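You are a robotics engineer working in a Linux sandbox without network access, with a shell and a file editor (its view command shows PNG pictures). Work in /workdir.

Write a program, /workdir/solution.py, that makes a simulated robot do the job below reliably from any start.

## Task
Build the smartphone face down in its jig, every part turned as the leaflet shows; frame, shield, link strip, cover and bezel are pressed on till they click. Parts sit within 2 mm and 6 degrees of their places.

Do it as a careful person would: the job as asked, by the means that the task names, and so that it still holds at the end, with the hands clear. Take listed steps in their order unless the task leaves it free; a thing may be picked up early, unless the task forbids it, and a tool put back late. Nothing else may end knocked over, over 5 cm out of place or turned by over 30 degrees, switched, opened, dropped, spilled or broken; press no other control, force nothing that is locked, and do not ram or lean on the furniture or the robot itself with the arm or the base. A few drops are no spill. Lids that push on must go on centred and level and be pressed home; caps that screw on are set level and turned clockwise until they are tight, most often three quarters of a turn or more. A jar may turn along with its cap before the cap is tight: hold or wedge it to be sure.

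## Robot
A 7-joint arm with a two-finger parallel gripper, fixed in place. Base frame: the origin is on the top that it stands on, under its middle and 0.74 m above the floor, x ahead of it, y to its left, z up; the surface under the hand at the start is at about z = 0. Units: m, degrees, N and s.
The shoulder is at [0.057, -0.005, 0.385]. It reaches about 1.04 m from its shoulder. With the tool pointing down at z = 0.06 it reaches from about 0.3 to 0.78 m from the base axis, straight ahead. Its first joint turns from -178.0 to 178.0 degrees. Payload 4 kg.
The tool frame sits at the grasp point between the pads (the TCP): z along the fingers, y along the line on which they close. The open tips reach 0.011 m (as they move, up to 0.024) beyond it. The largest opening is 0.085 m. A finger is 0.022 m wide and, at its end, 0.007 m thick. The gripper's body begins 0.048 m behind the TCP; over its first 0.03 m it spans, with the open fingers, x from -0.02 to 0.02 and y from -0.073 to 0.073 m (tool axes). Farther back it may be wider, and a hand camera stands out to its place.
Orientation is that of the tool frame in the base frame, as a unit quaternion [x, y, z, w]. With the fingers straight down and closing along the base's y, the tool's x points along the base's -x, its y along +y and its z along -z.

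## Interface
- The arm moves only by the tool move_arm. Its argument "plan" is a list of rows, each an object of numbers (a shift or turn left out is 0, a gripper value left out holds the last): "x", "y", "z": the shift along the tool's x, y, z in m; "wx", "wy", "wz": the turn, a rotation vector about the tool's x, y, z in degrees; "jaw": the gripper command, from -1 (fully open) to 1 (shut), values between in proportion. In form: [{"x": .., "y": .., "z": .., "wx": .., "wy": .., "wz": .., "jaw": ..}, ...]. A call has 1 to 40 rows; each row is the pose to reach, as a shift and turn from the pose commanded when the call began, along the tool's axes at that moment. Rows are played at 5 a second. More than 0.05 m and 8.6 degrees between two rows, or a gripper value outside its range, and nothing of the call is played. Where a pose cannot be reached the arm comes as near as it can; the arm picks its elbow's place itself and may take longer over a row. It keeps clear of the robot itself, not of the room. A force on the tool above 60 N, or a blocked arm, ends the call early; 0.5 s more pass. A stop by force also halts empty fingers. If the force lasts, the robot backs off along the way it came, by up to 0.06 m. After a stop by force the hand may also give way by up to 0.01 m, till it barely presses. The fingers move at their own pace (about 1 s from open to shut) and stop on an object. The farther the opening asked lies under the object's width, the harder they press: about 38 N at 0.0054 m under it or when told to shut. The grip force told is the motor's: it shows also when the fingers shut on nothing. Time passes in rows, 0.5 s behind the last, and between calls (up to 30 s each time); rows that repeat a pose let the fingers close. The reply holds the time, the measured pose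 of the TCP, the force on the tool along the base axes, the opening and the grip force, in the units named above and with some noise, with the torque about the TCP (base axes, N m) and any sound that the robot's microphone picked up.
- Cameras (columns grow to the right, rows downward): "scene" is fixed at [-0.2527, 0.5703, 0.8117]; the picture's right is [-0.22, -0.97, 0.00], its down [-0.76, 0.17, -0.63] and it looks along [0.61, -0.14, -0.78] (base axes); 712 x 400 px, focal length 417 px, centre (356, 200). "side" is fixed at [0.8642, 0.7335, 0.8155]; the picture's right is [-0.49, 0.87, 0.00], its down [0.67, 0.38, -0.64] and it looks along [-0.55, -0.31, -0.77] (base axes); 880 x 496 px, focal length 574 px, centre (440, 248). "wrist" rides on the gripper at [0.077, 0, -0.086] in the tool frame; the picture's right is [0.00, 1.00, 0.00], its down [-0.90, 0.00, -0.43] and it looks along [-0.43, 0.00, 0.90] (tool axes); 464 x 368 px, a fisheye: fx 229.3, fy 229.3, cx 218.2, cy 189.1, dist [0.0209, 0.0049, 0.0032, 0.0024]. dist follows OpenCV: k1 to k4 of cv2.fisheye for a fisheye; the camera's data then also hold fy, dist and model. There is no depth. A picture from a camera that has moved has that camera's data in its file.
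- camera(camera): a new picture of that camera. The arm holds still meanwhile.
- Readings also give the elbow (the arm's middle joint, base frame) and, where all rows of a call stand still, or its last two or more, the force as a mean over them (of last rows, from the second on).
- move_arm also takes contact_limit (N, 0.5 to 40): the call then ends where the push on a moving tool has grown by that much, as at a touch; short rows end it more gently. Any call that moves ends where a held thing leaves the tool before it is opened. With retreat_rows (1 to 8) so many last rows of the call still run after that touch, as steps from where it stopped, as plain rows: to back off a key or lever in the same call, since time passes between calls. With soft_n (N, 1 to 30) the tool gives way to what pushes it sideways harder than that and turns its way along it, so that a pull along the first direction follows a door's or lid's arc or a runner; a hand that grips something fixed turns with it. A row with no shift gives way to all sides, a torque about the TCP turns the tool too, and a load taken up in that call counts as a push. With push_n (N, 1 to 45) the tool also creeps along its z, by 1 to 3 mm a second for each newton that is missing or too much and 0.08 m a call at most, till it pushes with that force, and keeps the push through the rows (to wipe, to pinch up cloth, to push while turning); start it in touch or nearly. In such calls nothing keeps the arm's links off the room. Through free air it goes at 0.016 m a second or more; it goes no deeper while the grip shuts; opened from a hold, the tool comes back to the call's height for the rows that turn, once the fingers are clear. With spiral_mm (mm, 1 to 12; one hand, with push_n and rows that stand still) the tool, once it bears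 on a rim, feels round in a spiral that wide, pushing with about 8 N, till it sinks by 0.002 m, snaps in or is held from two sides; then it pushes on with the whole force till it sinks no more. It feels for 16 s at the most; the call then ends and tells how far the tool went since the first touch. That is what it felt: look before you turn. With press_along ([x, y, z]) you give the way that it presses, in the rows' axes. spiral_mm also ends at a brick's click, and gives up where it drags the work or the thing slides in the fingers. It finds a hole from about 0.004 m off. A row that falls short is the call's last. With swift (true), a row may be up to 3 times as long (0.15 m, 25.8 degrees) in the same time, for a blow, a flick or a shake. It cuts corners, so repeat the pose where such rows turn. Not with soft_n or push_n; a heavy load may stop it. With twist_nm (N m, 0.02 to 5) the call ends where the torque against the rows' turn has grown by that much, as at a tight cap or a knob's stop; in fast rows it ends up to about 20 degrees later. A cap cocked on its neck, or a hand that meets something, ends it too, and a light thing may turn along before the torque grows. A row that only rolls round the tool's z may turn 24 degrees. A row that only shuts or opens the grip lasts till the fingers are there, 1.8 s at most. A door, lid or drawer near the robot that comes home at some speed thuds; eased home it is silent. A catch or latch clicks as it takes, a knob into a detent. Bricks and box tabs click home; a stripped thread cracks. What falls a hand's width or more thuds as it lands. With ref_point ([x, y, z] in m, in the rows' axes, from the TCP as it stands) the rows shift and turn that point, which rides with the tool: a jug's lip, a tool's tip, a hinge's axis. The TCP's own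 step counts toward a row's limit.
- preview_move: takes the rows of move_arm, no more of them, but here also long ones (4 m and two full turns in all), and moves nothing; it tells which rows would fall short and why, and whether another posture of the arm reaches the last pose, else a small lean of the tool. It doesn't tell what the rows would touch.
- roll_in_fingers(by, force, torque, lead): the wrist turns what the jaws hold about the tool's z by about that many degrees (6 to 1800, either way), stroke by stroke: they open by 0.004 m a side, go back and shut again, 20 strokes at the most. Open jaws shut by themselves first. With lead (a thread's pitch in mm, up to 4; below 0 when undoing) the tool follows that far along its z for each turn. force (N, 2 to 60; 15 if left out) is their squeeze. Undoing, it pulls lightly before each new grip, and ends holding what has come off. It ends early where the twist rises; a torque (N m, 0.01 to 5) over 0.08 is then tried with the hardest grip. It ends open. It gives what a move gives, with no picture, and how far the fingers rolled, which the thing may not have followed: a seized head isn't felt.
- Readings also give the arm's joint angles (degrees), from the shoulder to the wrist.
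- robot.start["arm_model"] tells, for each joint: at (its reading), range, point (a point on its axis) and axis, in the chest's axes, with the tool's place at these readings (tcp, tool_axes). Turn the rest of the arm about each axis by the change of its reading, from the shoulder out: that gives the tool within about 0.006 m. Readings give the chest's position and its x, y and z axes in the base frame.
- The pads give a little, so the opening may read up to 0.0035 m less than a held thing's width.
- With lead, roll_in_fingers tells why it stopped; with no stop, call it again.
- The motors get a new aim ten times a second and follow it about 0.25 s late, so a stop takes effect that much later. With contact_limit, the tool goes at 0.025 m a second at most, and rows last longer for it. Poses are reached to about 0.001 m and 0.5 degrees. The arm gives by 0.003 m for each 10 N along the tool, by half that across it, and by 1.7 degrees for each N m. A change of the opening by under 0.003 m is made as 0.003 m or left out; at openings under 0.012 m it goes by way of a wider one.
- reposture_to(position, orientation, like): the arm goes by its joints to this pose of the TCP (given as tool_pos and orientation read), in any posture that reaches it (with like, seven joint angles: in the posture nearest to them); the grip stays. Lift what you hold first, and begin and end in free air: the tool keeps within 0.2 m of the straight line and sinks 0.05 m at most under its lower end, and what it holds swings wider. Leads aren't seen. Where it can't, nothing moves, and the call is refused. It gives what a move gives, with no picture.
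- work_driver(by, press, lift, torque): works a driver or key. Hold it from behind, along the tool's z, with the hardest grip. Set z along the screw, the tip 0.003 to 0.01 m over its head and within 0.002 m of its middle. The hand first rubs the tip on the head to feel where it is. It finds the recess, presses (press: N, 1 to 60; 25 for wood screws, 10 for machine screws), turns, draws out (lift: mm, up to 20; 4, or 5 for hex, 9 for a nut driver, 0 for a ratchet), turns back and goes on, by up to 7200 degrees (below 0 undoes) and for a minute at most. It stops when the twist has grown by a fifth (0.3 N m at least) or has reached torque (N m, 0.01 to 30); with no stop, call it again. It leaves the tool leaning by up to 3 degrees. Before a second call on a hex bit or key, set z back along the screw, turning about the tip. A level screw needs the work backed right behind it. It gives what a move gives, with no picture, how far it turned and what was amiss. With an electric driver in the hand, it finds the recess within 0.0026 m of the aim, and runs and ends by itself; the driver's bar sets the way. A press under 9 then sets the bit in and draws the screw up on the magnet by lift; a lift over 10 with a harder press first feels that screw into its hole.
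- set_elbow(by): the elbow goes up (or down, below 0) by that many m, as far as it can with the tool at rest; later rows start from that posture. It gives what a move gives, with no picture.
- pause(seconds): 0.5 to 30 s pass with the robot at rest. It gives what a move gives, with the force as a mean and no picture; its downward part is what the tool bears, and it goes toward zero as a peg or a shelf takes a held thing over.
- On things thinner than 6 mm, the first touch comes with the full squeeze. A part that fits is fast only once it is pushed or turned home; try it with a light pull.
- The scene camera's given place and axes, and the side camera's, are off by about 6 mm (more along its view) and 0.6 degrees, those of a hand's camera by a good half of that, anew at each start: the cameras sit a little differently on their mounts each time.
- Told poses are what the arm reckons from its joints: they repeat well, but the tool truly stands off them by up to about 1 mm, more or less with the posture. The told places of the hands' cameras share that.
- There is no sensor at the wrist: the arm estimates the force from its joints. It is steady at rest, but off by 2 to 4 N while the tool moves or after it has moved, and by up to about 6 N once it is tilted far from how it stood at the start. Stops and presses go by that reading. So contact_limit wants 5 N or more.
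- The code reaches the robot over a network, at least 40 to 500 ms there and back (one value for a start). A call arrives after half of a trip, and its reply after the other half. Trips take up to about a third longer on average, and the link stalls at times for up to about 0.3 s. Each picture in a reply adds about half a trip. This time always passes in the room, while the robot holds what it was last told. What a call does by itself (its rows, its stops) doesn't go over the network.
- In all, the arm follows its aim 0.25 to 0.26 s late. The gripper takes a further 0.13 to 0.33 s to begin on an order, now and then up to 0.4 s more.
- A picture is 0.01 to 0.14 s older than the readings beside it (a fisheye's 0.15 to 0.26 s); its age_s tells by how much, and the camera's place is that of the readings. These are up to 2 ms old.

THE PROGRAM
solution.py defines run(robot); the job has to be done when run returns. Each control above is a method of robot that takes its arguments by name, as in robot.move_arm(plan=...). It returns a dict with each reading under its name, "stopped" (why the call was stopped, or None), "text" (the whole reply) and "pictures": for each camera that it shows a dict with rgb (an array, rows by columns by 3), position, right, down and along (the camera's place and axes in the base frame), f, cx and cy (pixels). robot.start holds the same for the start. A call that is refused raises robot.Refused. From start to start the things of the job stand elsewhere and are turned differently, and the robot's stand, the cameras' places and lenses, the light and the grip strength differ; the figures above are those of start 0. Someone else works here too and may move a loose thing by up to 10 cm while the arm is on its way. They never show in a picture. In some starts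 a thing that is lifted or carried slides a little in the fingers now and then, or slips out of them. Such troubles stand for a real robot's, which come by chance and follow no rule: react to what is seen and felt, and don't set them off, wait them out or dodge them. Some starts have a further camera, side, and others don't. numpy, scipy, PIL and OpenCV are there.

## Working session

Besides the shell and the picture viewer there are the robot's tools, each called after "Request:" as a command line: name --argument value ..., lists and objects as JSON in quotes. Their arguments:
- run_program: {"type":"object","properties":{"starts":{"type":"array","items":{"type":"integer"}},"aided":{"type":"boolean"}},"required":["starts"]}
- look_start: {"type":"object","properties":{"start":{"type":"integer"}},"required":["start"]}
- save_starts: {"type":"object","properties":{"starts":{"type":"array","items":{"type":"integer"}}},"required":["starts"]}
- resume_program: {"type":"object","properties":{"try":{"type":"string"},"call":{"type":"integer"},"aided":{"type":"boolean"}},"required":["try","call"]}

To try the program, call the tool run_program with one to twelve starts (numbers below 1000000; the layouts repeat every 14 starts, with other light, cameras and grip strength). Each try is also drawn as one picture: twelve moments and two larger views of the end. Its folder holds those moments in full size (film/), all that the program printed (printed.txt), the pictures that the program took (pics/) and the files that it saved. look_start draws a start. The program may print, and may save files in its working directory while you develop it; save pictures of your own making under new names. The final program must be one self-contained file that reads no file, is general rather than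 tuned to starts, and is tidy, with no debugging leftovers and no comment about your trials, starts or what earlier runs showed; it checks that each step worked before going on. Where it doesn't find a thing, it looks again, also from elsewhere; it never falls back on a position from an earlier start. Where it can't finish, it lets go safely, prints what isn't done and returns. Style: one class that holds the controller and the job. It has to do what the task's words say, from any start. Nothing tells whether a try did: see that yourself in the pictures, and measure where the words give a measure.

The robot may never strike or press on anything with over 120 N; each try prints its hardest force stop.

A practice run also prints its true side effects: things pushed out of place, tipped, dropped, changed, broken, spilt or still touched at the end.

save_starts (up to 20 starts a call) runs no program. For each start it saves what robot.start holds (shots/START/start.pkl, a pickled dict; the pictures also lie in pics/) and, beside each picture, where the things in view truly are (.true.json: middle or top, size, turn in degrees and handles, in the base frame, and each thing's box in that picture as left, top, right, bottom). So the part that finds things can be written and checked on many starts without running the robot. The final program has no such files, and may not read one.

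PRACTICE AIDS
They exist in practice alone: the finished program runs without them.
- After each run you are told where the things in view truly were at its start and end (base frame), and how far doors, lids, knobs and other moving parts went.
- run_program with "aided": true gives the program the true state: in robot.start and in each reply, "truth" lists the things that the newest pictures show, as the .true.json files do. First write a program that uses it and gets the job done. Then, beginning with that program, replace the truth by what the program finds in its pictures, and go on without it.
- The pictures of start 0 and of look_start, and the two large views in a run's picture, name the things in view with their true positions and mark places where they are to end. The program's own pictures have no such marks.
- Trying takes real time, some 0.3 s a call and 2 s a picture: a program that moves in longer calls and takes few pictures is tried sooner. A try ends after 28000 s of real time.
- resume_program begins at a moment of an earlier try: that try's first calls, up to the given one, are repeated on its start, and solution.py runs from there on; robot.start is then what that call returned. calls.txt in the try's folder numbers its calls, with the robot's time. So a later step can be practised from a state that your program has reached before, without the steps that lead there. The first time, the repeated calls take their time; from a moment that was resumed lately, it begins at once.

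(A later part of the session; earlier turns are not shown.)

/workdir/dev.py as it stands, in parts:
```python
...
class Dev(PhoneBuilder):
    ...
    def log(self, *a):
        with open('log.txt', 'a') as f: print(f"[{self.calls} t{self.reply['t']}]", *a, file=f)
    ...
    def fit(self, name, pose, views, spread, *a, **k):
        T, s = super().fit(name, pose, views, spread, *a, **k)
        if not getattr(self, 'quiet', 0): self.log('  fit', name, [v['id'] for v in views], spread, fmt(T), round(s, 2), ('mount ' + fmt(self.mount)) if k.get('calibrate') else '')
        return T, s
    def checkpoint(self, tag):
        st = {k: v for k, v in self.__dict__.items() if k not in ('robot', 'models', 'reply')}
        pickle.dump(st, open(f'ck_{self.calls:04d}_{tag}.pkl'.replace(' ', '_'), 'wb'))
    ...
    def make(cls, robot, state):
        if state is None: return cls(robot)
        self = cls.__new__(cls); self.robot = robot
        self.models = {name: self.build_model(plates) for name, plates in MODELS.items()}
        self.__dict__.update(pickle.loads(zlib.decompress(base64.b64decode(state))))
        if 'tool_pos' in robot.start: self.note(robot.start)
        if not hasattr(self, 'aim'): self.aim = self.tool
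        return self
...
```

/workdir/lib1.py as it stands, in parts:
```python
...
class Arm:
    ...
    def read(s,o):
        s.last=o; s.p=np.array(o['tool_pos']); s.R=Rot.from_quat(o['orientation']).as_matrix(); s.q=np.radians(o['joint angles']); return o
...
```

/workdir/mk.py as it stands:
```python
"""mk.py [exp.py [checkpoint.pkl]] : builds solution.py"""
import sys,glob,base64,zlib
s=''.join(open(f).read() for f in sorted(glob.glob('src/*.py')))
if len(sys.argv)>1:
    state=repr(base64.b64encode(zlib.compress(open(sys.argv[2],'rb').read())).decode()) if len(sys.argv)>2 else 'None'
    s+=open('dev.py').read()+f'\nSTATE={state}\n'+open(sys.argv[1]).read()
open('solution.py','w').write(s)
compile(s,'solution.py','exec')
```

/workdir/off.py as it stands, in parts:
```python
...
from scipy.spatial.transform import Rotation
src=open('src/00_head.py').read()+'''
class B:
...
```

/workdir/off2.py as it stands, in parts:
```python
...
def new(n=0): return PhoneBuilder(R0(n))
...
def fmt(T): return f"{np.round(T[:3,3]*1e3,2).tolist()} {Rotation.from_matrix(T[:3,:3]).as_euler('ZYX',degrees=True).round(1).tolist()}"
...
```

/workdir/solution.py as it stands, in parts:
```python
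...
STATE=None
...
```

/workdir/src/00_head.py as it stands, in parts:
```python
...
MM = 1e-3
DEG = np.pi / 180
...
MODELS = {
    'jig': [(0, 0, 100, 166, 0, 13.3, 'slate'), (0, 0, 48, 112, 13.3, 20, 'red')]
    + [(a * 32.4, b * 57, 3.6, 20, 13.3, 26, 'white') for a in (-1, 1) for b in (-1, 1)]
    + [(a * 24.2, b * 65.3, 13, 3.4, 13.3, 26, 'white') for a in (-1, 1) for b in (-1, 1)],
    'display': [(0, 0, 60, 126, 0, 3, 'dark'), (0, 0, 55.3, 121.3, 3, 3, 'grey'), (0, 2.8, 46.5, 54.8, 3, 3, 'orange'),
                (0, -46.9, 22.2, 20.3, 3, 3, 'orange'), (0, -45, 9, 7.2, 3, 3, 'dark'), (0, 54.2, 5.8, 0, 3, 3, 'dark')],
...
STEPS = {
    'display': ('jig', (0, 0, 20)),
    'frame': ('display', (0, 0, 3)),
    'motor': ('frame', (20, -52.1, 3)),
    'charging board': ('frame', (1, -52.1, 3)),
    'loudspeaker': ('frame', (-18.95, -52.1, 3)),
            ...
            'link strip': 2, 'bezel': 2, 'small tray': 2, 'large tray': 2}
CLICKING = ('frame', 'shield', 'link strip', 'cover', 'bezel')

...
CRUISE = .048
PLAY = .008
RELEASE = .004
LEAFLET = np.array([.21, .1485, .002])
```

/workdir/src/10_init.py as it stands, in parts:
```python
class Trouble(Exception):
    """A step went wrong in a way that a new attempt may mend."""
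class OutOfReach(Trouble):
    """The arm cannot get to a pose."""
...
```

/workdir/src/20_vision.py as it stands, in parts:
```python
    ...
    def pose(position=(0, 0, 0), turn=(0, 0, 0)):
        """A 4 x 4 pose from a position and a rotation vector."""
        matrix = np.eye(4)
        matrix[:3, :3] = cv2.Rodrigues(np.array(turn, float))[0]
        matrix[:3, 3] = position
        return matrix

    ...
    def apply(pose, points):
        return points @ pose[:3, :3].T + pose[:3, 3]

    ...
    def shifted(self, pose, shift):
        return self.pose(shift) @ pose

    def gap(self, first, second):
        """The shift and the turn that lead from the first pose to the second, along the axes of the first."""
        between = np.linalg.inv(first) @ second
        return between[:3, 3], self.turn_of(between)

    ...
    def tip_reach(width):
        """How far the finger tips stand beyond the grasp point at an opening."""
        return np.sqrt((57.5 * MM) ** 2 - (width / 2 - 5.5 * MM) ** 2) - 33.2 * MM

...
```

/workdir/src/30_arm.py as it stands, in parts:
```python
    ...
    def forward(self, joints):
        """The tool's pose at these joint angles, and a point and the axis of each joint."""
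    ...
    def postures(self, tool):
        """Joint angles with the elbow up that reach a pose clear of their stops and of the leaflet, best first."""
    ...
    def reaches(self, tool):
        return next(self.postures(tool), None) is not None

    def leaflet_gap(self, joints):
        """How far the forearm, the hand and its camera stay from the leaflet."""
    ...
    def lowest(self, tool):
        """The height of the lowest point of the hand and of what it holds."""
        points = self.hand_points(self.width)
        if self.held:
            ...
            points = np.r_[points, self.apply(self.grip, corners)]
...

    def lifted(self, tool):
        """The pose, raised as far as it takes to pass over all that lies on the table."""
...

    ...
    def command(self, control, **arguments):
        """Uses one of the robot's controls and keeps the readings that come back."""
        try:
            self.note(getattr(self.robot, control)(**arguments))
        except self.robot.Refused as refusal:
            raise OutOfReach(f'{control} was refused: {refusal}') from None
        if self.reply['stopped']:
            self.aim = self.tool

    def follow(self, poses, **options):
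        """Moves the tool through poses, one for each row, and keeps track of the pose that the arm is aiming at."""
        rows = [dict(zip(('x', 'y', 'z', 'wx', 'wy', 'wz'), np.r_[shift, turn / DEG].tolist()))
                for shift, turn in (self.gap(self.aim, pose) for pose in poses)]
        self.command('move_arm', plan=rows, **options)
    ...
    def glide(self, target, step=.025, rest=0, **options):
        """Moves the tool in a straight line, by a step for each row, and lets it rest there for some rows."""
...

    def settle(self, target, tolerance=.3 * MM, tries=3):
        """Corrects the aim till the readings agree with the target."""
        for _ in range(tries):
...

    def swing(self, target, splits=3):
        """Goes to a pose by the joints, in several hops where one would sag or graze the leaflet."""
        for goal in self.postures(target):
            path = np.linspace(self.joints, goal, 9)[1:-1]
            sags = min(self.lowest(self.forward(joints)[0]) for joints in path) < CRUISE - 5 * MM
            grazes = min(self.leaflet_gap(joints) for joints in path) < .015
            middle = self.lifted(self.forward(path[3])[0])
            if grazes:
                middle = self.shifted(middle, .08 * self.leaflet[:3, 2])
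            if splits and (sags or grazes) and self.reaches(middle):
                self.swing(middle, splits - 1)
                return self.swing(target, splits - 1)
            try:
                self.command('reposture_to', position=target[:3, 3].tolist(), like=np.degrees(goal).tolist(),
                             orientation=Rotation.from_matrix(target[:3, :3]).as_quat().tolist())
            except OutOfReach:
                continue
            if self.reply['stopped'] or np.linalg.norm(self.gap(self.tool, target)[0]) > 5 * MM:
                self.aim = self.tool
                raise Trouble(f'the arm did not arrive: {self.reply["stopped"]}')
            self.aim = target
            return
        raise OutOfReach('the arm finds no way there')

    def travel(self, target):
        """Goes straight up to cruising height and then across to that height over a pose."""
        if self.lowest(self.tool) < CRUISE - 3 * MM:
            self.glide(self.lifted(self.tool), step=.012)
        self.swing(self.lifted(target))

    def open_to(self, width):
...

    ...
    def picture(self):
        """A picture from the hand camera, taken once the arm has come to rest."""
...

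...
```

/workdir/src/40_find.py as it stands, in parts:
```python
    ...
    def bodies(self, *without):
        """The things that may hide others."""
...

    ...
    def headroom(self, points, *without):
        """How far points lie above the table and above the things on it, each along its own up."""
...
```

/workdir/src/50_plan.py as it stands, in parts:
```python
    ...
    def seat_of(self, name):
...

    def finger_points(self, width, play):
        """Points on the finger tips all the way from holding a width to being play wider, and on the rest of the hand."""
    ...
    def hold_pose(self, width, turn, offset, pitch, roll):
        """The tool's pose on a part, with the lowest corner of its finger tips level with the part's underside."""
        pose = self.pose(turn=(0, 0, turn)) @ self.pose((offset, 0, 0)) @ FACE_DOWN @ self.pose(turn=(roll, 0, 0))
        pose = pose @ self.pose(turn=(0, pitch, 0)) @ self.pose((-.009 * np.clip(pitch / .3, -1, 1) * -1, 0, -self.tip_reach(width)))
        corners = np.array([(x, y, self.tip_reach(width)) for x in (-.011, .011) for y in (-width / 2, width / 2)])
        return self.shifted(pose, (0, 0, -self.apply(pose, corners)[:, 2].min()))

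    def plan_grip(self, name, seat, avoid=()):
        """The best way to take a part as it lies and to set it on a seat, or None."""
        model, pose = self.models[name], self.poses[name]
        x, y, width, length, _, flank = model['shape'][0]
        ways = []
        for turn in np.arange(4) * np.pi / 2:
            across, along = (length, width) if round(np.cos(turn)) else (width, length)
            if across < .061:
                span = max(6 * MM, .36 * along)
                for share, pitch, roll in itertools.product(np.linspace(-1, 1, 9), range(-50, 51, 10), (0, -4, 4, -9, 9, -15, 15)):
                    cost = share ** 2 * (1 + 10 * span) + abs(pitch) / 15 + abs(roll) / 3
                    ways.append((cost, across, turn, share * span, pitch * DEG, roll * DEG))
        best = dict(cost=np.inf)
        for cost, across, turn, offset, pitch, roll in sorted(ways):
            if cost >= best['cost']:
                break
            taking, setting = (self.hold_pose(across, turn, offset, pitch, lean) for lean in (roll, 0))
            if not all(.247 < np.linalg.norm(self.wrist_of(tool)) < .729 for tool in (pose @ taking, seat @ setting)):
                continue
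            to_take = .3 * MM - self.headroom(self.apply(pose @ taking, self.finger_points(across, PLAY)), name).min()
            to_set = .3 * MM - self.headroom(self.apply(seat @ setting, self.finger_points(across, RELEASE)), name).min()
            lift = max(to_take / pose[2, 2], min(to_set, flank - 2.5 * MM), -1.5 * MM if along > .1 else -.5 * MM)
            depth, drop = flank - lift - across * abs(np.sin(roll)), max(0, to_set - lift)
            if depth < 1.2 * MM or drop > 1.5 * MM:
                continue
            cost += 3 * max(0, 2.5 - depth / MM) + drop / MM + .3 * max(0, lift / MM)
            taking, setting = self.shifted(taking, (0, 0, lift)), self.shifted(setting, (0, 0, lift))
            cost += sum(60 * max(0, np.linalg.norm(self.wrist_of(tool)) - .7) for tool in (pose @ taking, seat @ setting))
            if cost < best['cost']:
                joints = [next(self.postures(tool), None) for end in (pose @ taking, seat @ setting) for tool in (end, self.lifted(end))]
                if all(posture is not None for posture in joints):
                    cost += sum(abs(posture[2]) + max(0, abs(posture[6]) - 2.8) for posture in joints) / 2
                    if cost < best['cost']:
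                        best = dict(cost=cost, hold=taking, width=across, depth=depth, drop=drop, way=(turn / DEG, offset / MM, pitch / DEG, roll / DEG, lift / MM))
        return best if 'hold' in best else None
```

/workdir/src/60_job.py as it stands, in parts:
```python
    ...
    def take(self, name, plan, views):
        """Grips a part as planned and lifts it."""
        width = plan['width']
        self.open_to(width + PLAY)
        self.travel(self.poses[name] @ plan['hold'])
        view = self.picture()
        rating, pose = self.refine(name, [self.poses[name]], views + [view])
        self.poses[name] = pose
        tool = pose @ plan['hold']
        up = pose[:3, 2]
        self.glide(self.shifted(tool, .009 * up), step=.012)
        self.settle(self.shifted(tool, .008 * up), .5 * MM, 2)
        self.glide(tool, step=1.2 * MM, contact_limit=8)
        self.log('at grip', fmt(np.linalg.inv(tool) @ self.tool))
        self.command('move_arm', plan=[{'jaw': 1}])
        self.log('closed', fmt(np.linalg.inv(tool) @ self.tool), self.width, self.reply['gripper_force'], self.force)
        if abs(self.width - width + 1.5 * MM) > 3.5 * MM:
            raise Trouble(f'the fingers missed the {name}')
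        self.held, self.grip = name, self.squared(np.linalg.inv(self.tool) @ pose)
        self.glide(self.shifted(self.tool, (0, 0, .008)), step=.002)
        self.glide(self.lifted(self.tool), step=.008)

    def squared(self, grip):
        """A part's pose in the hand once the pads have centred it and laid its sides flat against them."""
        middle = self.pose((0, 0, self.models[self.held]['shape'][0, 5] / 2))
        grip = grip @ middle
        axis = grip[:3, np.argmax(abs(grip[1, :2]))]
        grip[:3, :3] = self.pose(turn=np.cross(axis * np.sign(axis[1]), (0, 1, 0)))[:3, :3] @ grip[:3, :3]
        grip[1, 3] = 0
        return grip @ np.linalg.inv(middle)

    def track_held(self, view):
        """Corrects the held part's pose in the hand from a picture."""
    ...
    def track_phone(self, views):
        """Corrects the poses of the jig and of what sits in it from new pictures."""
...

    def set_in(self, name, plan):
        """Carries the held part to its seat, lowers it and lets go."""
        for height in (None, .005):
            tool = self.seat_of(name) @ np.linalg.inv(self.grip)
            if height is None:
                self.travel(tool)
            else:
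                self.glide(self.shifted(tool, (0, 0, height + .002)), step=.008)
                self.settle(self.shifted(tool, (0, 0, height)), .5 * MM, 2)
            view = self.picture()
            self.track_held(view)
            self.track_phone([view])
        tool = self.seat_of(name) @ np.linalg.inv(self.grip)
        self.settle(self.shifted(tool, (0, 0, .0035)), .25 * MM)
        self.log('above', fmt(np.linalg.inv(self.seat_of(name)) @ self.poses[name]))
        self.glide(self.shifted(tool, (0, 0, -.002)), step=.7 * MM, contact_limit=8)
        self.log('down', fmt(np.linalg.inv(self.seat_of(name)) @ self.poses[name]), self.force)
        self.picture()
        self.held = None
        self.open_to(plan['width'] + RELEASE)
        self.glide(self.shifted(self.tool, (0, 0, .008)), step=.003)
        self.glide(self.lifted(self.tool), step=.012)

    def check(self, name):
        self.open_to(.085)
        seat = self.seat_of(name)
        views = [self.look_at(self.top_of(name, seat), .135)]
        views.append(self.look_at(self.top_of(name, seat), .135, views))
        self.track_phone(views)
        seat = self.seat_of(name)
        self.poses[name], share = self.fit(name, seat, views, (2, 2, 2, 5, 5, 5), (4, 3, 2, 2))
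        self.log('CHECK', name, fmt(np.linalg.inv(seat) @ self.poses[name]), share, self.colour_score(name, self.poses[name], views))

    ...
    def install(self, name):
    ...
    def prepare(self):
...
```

View /workdir/tmp/a.png

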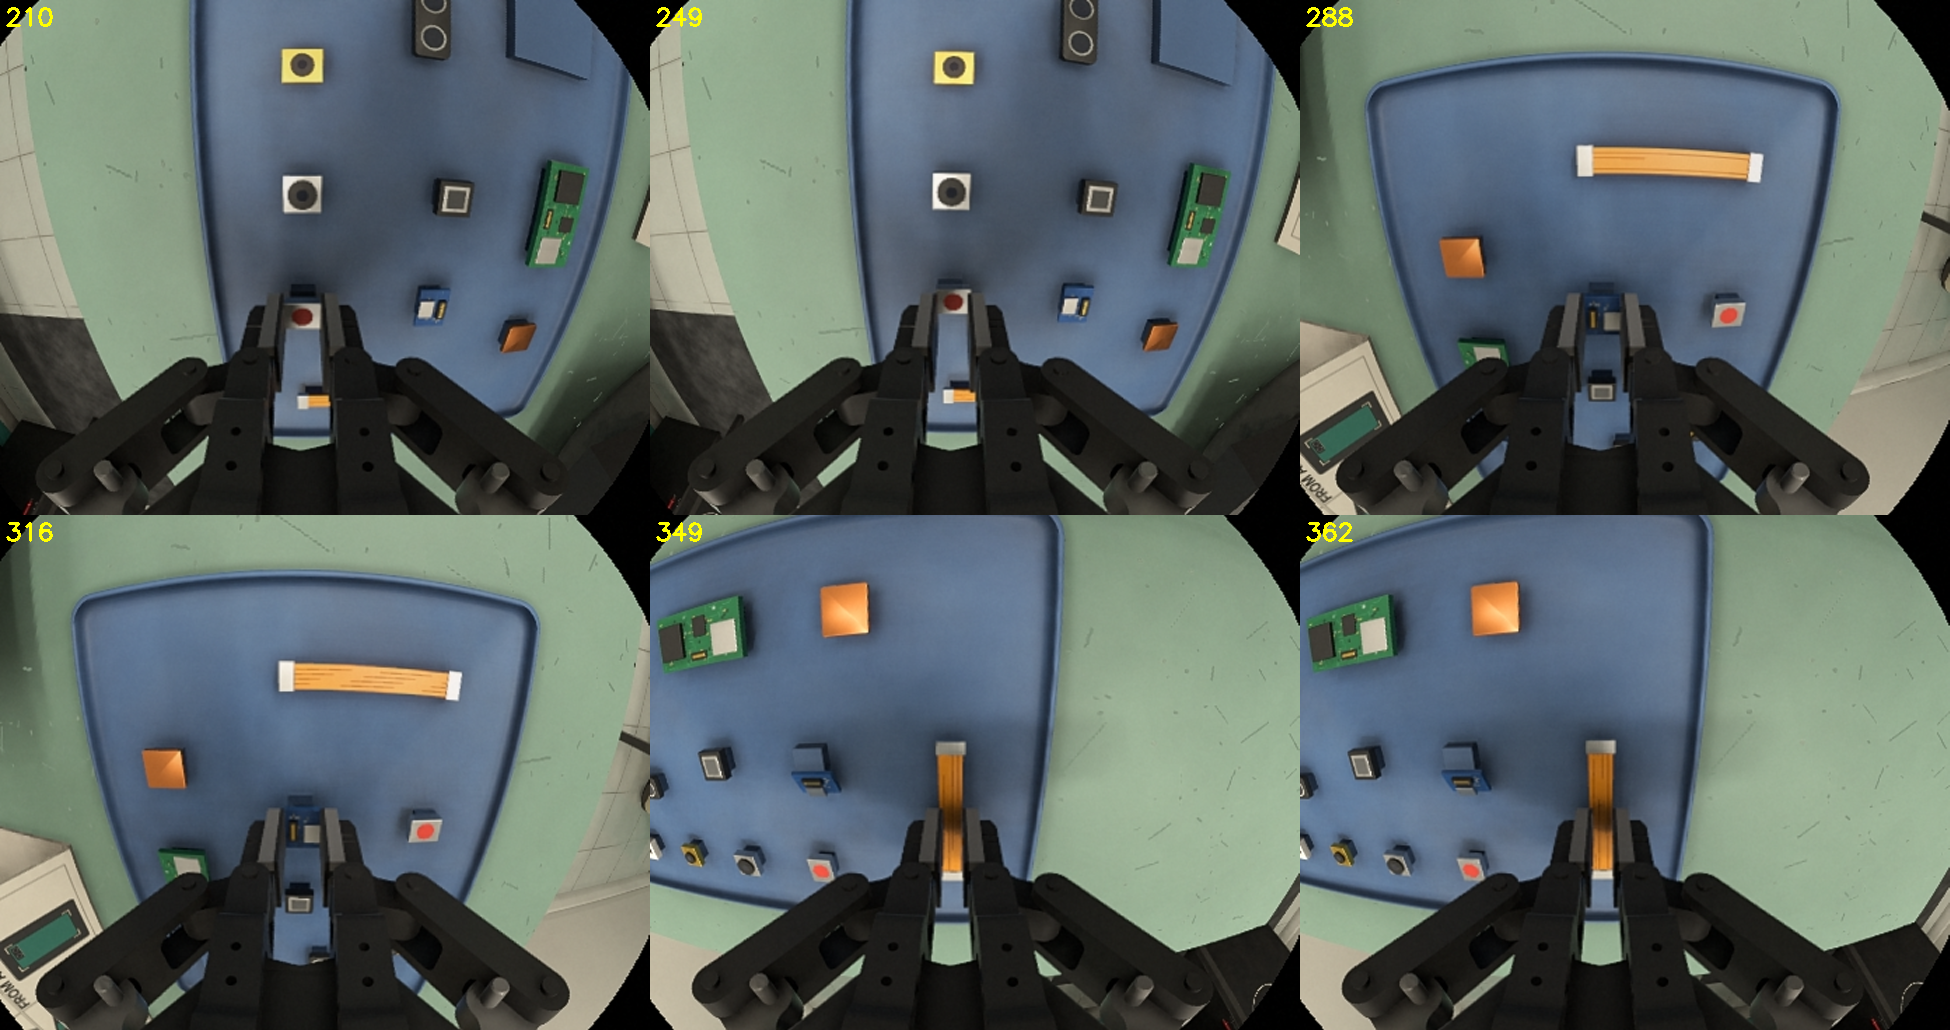

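```bash
cd /workdir
python3 - <<'E'
p='src/00_head.py'; s=open(p).read()
s=s.replace("RELEASE = .004\n","RELEASE = .004\nBLUNT = .0023\n")
s=s.replace("CLICKING = (","# How high a part's sides are, where that is more than its lowest plate (mm).\nFLANKS = {'charging board': 4.6, 'link strip': 2}\nCLICKING = (")
open(p,'w').write(s)

p='src/30_arm.py'; s=open(p).read()
a=s.index('    def swing('); b=s.index('    def travel(')
s=s[:a]+'''    def path_faults(self, start, goal):
        """Whether the way between two postures sags under cruising height, and whether it grazes the leaflet."""
        path = np.linspace(start, goal, 9)[1:-1]
        return (min(self.lowest(self.forward(joints)[0]) for joints in path) < CRUISE - 5 * MM,
                min(self.leaflet_gap(joints) for joints in path) < .015)

    def roll_toward(self, goal):
        """Turns the last joint ahead of the others, which is much quicker, where there is room for it."""
        rolled = np.append(self.joints[:6], goal[6])
        angle = self.joints[6] - goal[6]
        if abs(angle) > 40 * DEG and not any(self.path_faults(self.joints, rolled) + self.path_faults(rolled, goal)):
            turns = np.linspace(0, angle * np.sign(-self.forward(rolled)[2][6] @ self.tool[:3, 2]), int(abs(angle) / (20 * DEG)) + 2)[1:]
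            self.command('move_arm', plan=[{'wz': turn / DEG} for turn in turns])
            self.aim = self.aim @ self.pose(turn=(0, 0, turns[-1]))

    def swing(self, target, splits=3):
        """Goes to a pose by the joints, in several hops where one would sag or graze the leaflet."""
        for goal in self.postures(target):
            self.roll_toward(goal)
            sags, grazes = self.path_faults(self.joints, goal)
            middle = self.lifted(self.forward((self.joints + goal) / 2)[0])
            if grazes:
                middle = self.shifted(middle, .08 * self.leaflet[:3, 2])
            if splits and (sags or grazes) and self.reaches(middle):
                self.swing(middle, splits - 1)
                return self.swing(target, splits - 1)
            try:
                self.command('reposture_to', position=target[:3, 3].tolist(), like=np.degrees(goal).tolist(),
                             orientation=Rotation.from_matrix(target[:3, :3]).as_quat().tolist())
            except OutOfReach:
                continue
            if self.reply['stopped'] or np.linalg.norm(self.gap(self.tool, target)[0]) > 5 * MM:
                self.aim = self.tool
                raise Trouble(f'the arm did not arrive: {self.reply["stopped"]}')
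            self.aim = target
            return
        raise OutOfReach('the arm finds no way there')

'''+s[b:]
s=s.replace('''            self.aim = self.tool

    def follow''','''            self.aim = self.tool
        if self.held and ('left the tool' in (self.reply['stopped'] or '') or self.reply['gripper_force'] < 1.5):
            name, self.held = self.held, None
            raise Trouble(f'the {name} slipped out of the fingers')

    def follow''')
open(p,'w').write(s)

p='src/50_plan.py'; s=open(p).read()
s=s.replace("        x, y, width, length, _, flank = model['shape'][0]\n","        width, length, flank = model['shape'][0, 2], model['shape'][0, 3], FLANKS.get(name, MODELS[name][0][5]) * MM\n")
a=s.index("            to_take = "); b=s.index("            taking, setting = self.shifted(")
s=s[:a]+'''            to_take = -self.headroom(self.apply(pose @ taking, self.finger_points(across, PLAY)), name).min()
            to_set = -self.headroom(self.apply(seat @ setting, self.finger_points(across, RELEASE)), name).min()
            top = flank - BLUNT * np.cos(pitch) - across * abs(np.sin(roll))
            lift = max(to_take / pose[2, 2], min(to_set + .3 * MM, top - 1.2 * MM), top - 3 * MM)
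            bite, drop = top - lift, max(0, to_set - lift)
            if bite < 0 or drop > 2.5 * MM:
                continue
            cost += 3 * max(0, 1.2 - bite / MM) + max(0, 2 - bite / MM) + drop / MM
'''+s[b:]
s=s.replace("depth=depth, drop=drop","bite=bite, drop=drop")
s=s.replace("(-.009 * np.clip(pitch / .3, -1, 1) * -1, 0,","(.009 * np.clip(pitch / .3, -1, 1), 0,")
open(p,'w').write(s)

p='src/60_job.py'; s=open(p).read()
a=s.index("        tool = pose @ plan['hold']\n"); b=s.index("    def squared(")
s=s[:a]+'''        tool = pose @ plan['hold']
        self.glide(self.shifted(tool, .008 * pose[:3, 2]), step=.012)
        self.glide(tool, step=2 * MM, rest=3, contact_limit=7)
        if not self.reply['stopped']:
            self.settle(tool, .5 * MM, 1)
        self.log('at grip', fmt(np.linalg.inv(tool) @ self.tool))
        self.open_to(width - np.clip(1.5 * plan['bite'], 2 * MM, 3.5 * MM))
        self.log('closed', fmt(np.linalg.inv(tool) @ self.tool), self.width, self.reply['gripper_force'], self.force)
        if abs(self.width - width) > 2 * MM or self.reply['gripper_force'] < 2.5:
            raise Trouble(f'the fingers missed the {name}')
        self.held = name
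        self.grip = self.squared(np.linalg.inv(self.tool) @ pose)
        self.log('   grip', fmt(self.grip))
        self.glide(self.shifted(self.aim, (0, 0, .008)), step=.003)
        self.glide(self.lifted(self.aim), step=.01)

'''+s[b:]
a=s.index("    def set_in("); b=s.index("    def check(")
s=s[:a]+'''    def rim_height(self, name, seat):
        """How high the walls round a seat stand above it."""
        size = self.models[name]['size']
        ring = np.stack(np.meshgrid(*[np.linspace(-1, 1, 41) * (side / 2 + 1.5 * MM) for side in size[:2]], 0), -1).reshape(-1, 3)
        return -self.headroom(self.apply(seat, ring), name).min()

    def set_in(self, name, plan):
        """Carries the held part to its seat, lowers it and lets go."""
        rim = self.rim_height(name, self.seat_of(name))
        for height in (None, rim + .002):
            tool = self.seat_of(name) @ np.linalg.inv(self.grip)
            if height is None:
                self.travel(tool)
            else:
                self.glide(self.shifted(tool, (0, 0, height)), step=.008)
            view = self.picture()
            self.track_held(view)
            self.track_phone([view])
        tool = self.seat_of(name) @ np.linalg.inv(self.grip)
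        self.glide(self.shifted(tool, (0, 0, rim + .001)), rest=3)
        self.settle(self.shifted(tool, (0, 0, rim + .001)), .25 * MM)
        self.log('above', rim, fmt(np.linalg.inv(self.seat_of(name)) @ self.poses[name]))
        self.glide(self.shifted(self.aim, (0, 0, plan['drop'] - rim - .002)), step=.7 * MM, rest=3, contact_limit=7)
        self.log('down', fmt(np.linalg.inv(self.seat_of(name)) @ self.poses[name]), self.force)
        self.picture()
        self.held = None
        self.open_to(plan['width'] + RELEASE)
        self.glide(self.shifted(self.aim, (0, 0, .008)), step=.003)
        self.glide(self.lifted(self.aim), step=.012)

'''+s[b:]
s=s.replace("        self.poses[name], share = self.fit(name, seat, views, (2, 2, 2, 5, 5, 5), (4, 3, 2, 2))","        self.poses[name], share = self.fit(name, seat, views, (2, 2, 2, 5, 5, 5), (4, 3, 2, 2), self.bodies(name, STEPS[name][0]))")
open(p,'w').write(s)
E
grep -n "def hold_pose" -A8 src/50_plan.py; python3 - <<'E'
import sys; sys.path.insert(0,'/workdir')
from off2 import *
b=new(0)
for p in (-30,30):
    T=b.hold_pose(.06,0,0,p*DEG,0); c=np.array([(x,.03,b.tip_reach(.06)) for x in (-.011,.011)]); print(p,b.apply(T,c)*1e3)
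print(np.degrees(b.limits)); print(b.forward(b.joints)[2][6]@b.tool[:3,2])
E
```

```text
17:    def hold_pose(self, width, turn, offset, pitch, roll):
18-        """The tool's pose on a part, with the lowest corner of its finger tips level with the part's underside."""
19-        pose = self.pose(turn=(0, 0, turn)) @ self.pose((offset, 0, 0)) @ FACE_DOWN @ self.pose(turn=(roll, 0, 0))
20-        pose = pose @ self.pose(turn=(0, pitch, 0)) @ self.pose((.009 * np.clip(pitch / .3, -1, 1), 0, -self.tip_reach(width)))
21-        corners = np.array([(x, y, self.tip_reach(width)) for x in (-.011, .011) for y in (-width / 2, width / 2)])
22-        return self.shifted(pose, (0, 0, -self.apply(pose, corners)[:, 2].min()))
23-
24-    def plan_grip(self, name, seat, avoid=()):
25-        """The best way to take a part as it lies and to set it on a seat, or None."""
-30 [[17.32050808 30.         11.        ]
 [-1.73205081 30.          0.        ]]
30 [[  1.73205081  30.           0.        ]
 [-17.32050808  30.          11.        ]]
[[-175.  175.]
 [-126.  126.]
 [-175.  175.]
 [   2.  145.]
 [-175.  175.]
 [-117.  117.]
 [-175.  175.]]
-0.9999995896986686
```

```bash
cd /workdir; sed -i 's/angle \* np.sign(-self.forward(rolled)\[2\]\[6\] @ self.tool\[:3, 2\])/angle/' src/30_arm.py
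cat > e_job.py <<'E'
UPTO='charging board'
def run(robot):
    b=Dev.make(robot,STATE)
    try:
        if STATE is None:
            b.quiet=1; b.prepare(); b.quiet=0
            b.command('pause',seconds=.5); b.checkpoint('survey')
        for n in STEPS:
            if n not in b.done:
                b.log('=====',n); b.install(n); b.command('pause',seconds=.5); b.checkpoint(n)
            if n==UPTO: break
    except Exception: traceback.print_exc()
E
python3 mk.py e_job.py
```

```text
(no output)
```

Request:
run_program --starts '[12,6,11]'

```text
start 12: the program ran to its end; ended at 469 s after 285 calls; force stops 0; side effects: none; picture: runs/014_start12/film.png
truly, at the start (base frame, m): display panel middle [0.629, 0.308, 0.013], turned 178.0 degrees; black loudspeaker middle [0.251, 0.324, 0.014], turned 178.0 degrees; blue charging board middle [0.197, 0.326, 0.013], turned 178.0 degrees; vibration motor middle [0.203, 0.388, 0.014], turned 178.0 degrees; green main board middle [0.244, 0.262, 0.014], turned 178.0 degrees; white earpiece middle [0.351, 0.383, 0.014], turned 178.0 degrees; gold camera middle [0.301, 0.384, 0.014], turned 178.0 degrees; silver camera middle [0.253, 0.386, 0.015], turned 178.0 degrees; flat phone battery middle [0.579, 0.466, 0.002], turned -73.0 degrees; phone frame middle [0.727, 0.363, 0.013], turned 129.0 degrees; copper shield middle [0.171, 0.264, 0.012], turned 178.0 degrees; orange link strip middle [0.134, 0.356, 0.012], turned 178.0 degrees; teal phone cover middle [0.814, 0.299, 0.009], turned 177.0 degrees; camera bezel middle [0.322, 0.336, 0.013], turned 178.0 degrees; blue parts tray middle [0.241, 0.324, 0.007], turned 178.0 degrees; phone jig middle [0.49, 0.305, 0.013], turned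 180.0 degrees
truly, at the end (base frame, m): display panel middle [0.49, 0.305, 0.022], turned -180.0 degrees; black loudspeaker middle [0.251, 0.324, 0.014], turned 178.0 degrees; blue charging board middle [0.49, 0.356, 0.028], turned 179.0 degrees; vibration motor middle [0.47, 0.356, 0.028], turned 180.0 degrees; green main board middle [0.244, 0.262, 0.014], turned 178.0 degrees; white earpiece middle [0.351, 0.383, 0.014], turned 178.0 degrees; gold camera middle [0.301, 0.384, 0.014], turned 178.0 degrees; silver camera middle [0.253, 0.386, 0.015], turned 178.0 degrees; flat phone battery middle [0.579, 0.466, 0.002], turned -73.0 degrees; phone frame middle [0.49, 0.305, 0.026], turned 180.0 degrees; copper shield middle [0.171, 0.264, 0.012], turned 178.0 degrees; orange link strip middle [0.134, 0.356, 0.012], turned 178.0 degrees; teal phone cover middle [0.813, 0.298, 0.009], turned 177.0 degrees; camera bezel middle [0.322, 0.336, 0.013], turned 178.0 degrees; phone jig middle [0.49, 0.305, 0.013], turned 180.0 degrees; blue parts tray middle [0.721, 0.303, 0.006], turned 177.0 degrees

start 6: the program ran to its end; ended at 520 s after 299 calls; force stops 0; side effects: none; picture: runs/014_start6/film.png
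truly, at the start (base frame, m): display panel middle [0.451, 0.46, 0.008], turned 61.0 degrees; black loudspeaker middle [0.151, 0.326, 0.014], turned 178.0 degrees; blue charging board middle [0.097, 0.327, 0.013], turned 178.0 degrees; vibration motor middle [0.103, 0.389, 0.014], turned 178.0 degrees; green main board middle [0.144, 0.264, 0.014], turned 178.0 degrees; white earpiece middle [0.251, 0.385, 0.014], turned 178.0 degrees; gold camera middle [0.201, 0.386, 0.014], turned 178.0 degrees; silver camera middle [0.153, 0.388, 0.015], turned 178.0 degrees; flat phone battery middle [0.347, 0.451, 0.002], turned 58.0 degrees; phone frame middle [0.599, 0.303, 0.013], turned 90.0 degrees; copper shield middle [0.203, 0.269, 0.009], turned 140.0 degrees; orange link strip middle [0.034, 0.357, 0.012], turned 178.0 degrees; teal phone cover middle [0.726, 0.336, 0.009], turned -178.0 degrees; camera bezel middle [0.221, 0.337, 0.013], turned 178.0 degrees; smartphone leaflet middle [0.391, 0.018, 0.133], turned 166.0 degrees; phone jig middle [0.39, 0.305, 0.013], turned 180.0 degrees
truly, at the end (base frame, m): display panel middle [0.39, 0.305, 0.022], turned -180.0 degrees; black loudspeaker middle [0.135, 0.325, 0.014], turned 176.0 degrees; blue charging board middle [0.389, 0.356, 0.028], turned 180.0 degrees; vibration motor middle [0.323, 0.37, 0.006], turned 111.0 degrees; green main board middle [0.126, 0.264, 0.014], turned 176.0 degrees; white earpiece middle [0.237, 0.381, 0.014], turned 176.0 degrees; gold camera middle [0.187, 0.384, 0.014], turned 176.0 degrees; silver camera middle [0.139, 0.387, 0.015], turned 176.0 degrees; flat phone battery middle [0.347, 0.451, 0.002], turned 58.0 degrees; phone frame middle [0.39, 0.305, 0.026], turned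 180.0 degrees; copper shield middle [0.184, 0.267, 0.009], turned 138.0 degrees; orange link strip middle [0.019, 0.361, 0.012], turned 176.0 degrees; teal phone cover middle [0.726, 0.336, 0.009], turned -178.0 degrees; camera bezel middle [0.206, 0.335, 0.013], turned 176.0 degrees; phone jig middle [0.39, 0.305, 0.013], turned -180.0 degrees; blue parts tray middle [0.634, 0.332, 0.006], turned -178.0 degrees

start 11: the program ran to its end; ended at 210 s after 96 calls; force stops 0; side effects: none; picture: runs/014_start11/film.png
truly, at the start (base frame, m): display panel middle [0.556, -0.193, 0.013], turned -11.0 degrees; black loudspeaker middle [0.336, 0.137, 0.014], turned 131.0 degrees; blue charging board middle [0.301, 0.177, 0.013], turned 131.0 degrees; vibration motor middle [0.35, 0.215, 0.014], turned 131.0 degrees; green main board middle [0.286, 0.1, 0.014], turned 131.0 degrees; white earpiece middle [0.447, 0.103, 0.014], turned 131.0 degrees; gold camera middle [0.414, 0.141, 0.014], turned 131.0 degrees; silver camera middle [0.383, 0.177, 0.015], turned 131.0 degrees; flat phone battery middle [0.596, -0.094, 0.013], turned 124.0 degrees; phone frame middle [0.723, -0.198, 0.015], turned -45.0 degrees; copper shield middle [0.392, 0.123, 0.009], turned 34.0 degrees; orange link strip middle [0.28, 0.244, 0.012], turned 131.0 degrees; teal phone cover middle [0.782, -0.229, 0.009], turned 148.0 degrees; camera bezel middle [0.4, 0.1, 0.013], turned 128.0 degrees; phone jig middle [0.491, -0.06, 0.013], turned 135.0 degrees; blue parts tray middle [0.329, 0.144, 0.007], turned 131.0 degrees
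truly, at the end (base frame, m): display panel middle [0.516, -0.223, 0.008], turned -36.0 degrees; black loudspeaker middle [0.336, 0.137, 0.014], turned 131.0 degrees; blue charging board middle [0.301, 0.177, 0.013], turned 131.0 degrees; vibration motor middle [0.35, 0.215, 0.014], turned 131.0 degrees; green main board middle [0.286, 0.1, 0.014], turned 131.0 degrees; white earpiece middle [0.447, 0.103, 0.014], turned 131.0 degrees; gold camera middle [0.414, 0.141, 0.014], turned 131.0 degrees; silver camera middle [0.383, 0.177, 0.015], turned 131.0 degrees; flat phone battery middle [0.596, -0.094, 0.013], turned 124.0 degrees; phone frame middle [0.723, -0.198, 0.015], turned -45.0 degrees; copper shield middle [0.392, 0.123, 0.009], turned 34.0 degrees; orange link strip middle [0.28, 0.244, 0.012], turned 131.0 degrees; teal phone cover middle [0.782, -0.229, 0.009], turned 148.0 degrees; camera bezel middle [0.4, 0.1, 0.013], turned 128.0 degrees; blue parts tray middle [0.704, -0.18, 0.006], turned 148.0 degrees; phone jig middle [0.486, -0.058, 0.013], turned 131.0 degrees
Traceback (most recent call last):
  File "solution.py", line 1095, in run
    b.log('=====',n); b.install(n); b.command('pause',seconds=.5); b.checkpoint(n)
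                      ~~~~~~~~~^^^
  File "solution.py", line 1027, in install
    self.take(name, plan, views)
    ~~~~~~~~~^^^^^^^^^^^^^^^^^^^
  File "solution.py", line 931, in take
    self.glide(self.shifted(self.aim, (0, 0, .008)), step=.003)
    ~~~~~~~~~~^^^^^^^^^^^^^^^^^^^^^^^^^^^^^^^^^^^^^^^^^^^^^^^^^
  File "solution.py", line 563, in glide
    self.follow([self.aim @ self.pose(shift * share, turn * share) for share in shares], **options)
    ~~~~~~~~~~~^^^^^^^^^^^^^^^^^^^^^^^^^^^^^^^^^^^^^^^^^^^^^^^^^^^^^^^^^^^^^^^^^^^^^^^^^^^^^^^^^^^^
  File "solution.py", line 554, in follow
    self.command('move_arm', plan=rows, **options)
    ~~~~~~~~~~~~^^^^^^^^^^^^^^^^^^^^^^^^^^^^^^^^^^
  File "solution.py", line 1054, in command
    try: super().command(control, **k)
         ~~~~~~~~~~~~~~~^^^^^^^^^^^^^^
  File "solution.py", line 548, in command
    raise Trouble(f'the {name} slipped out of the fingers')
<run_path>.Trouble: the display slipped out of the fingers
```

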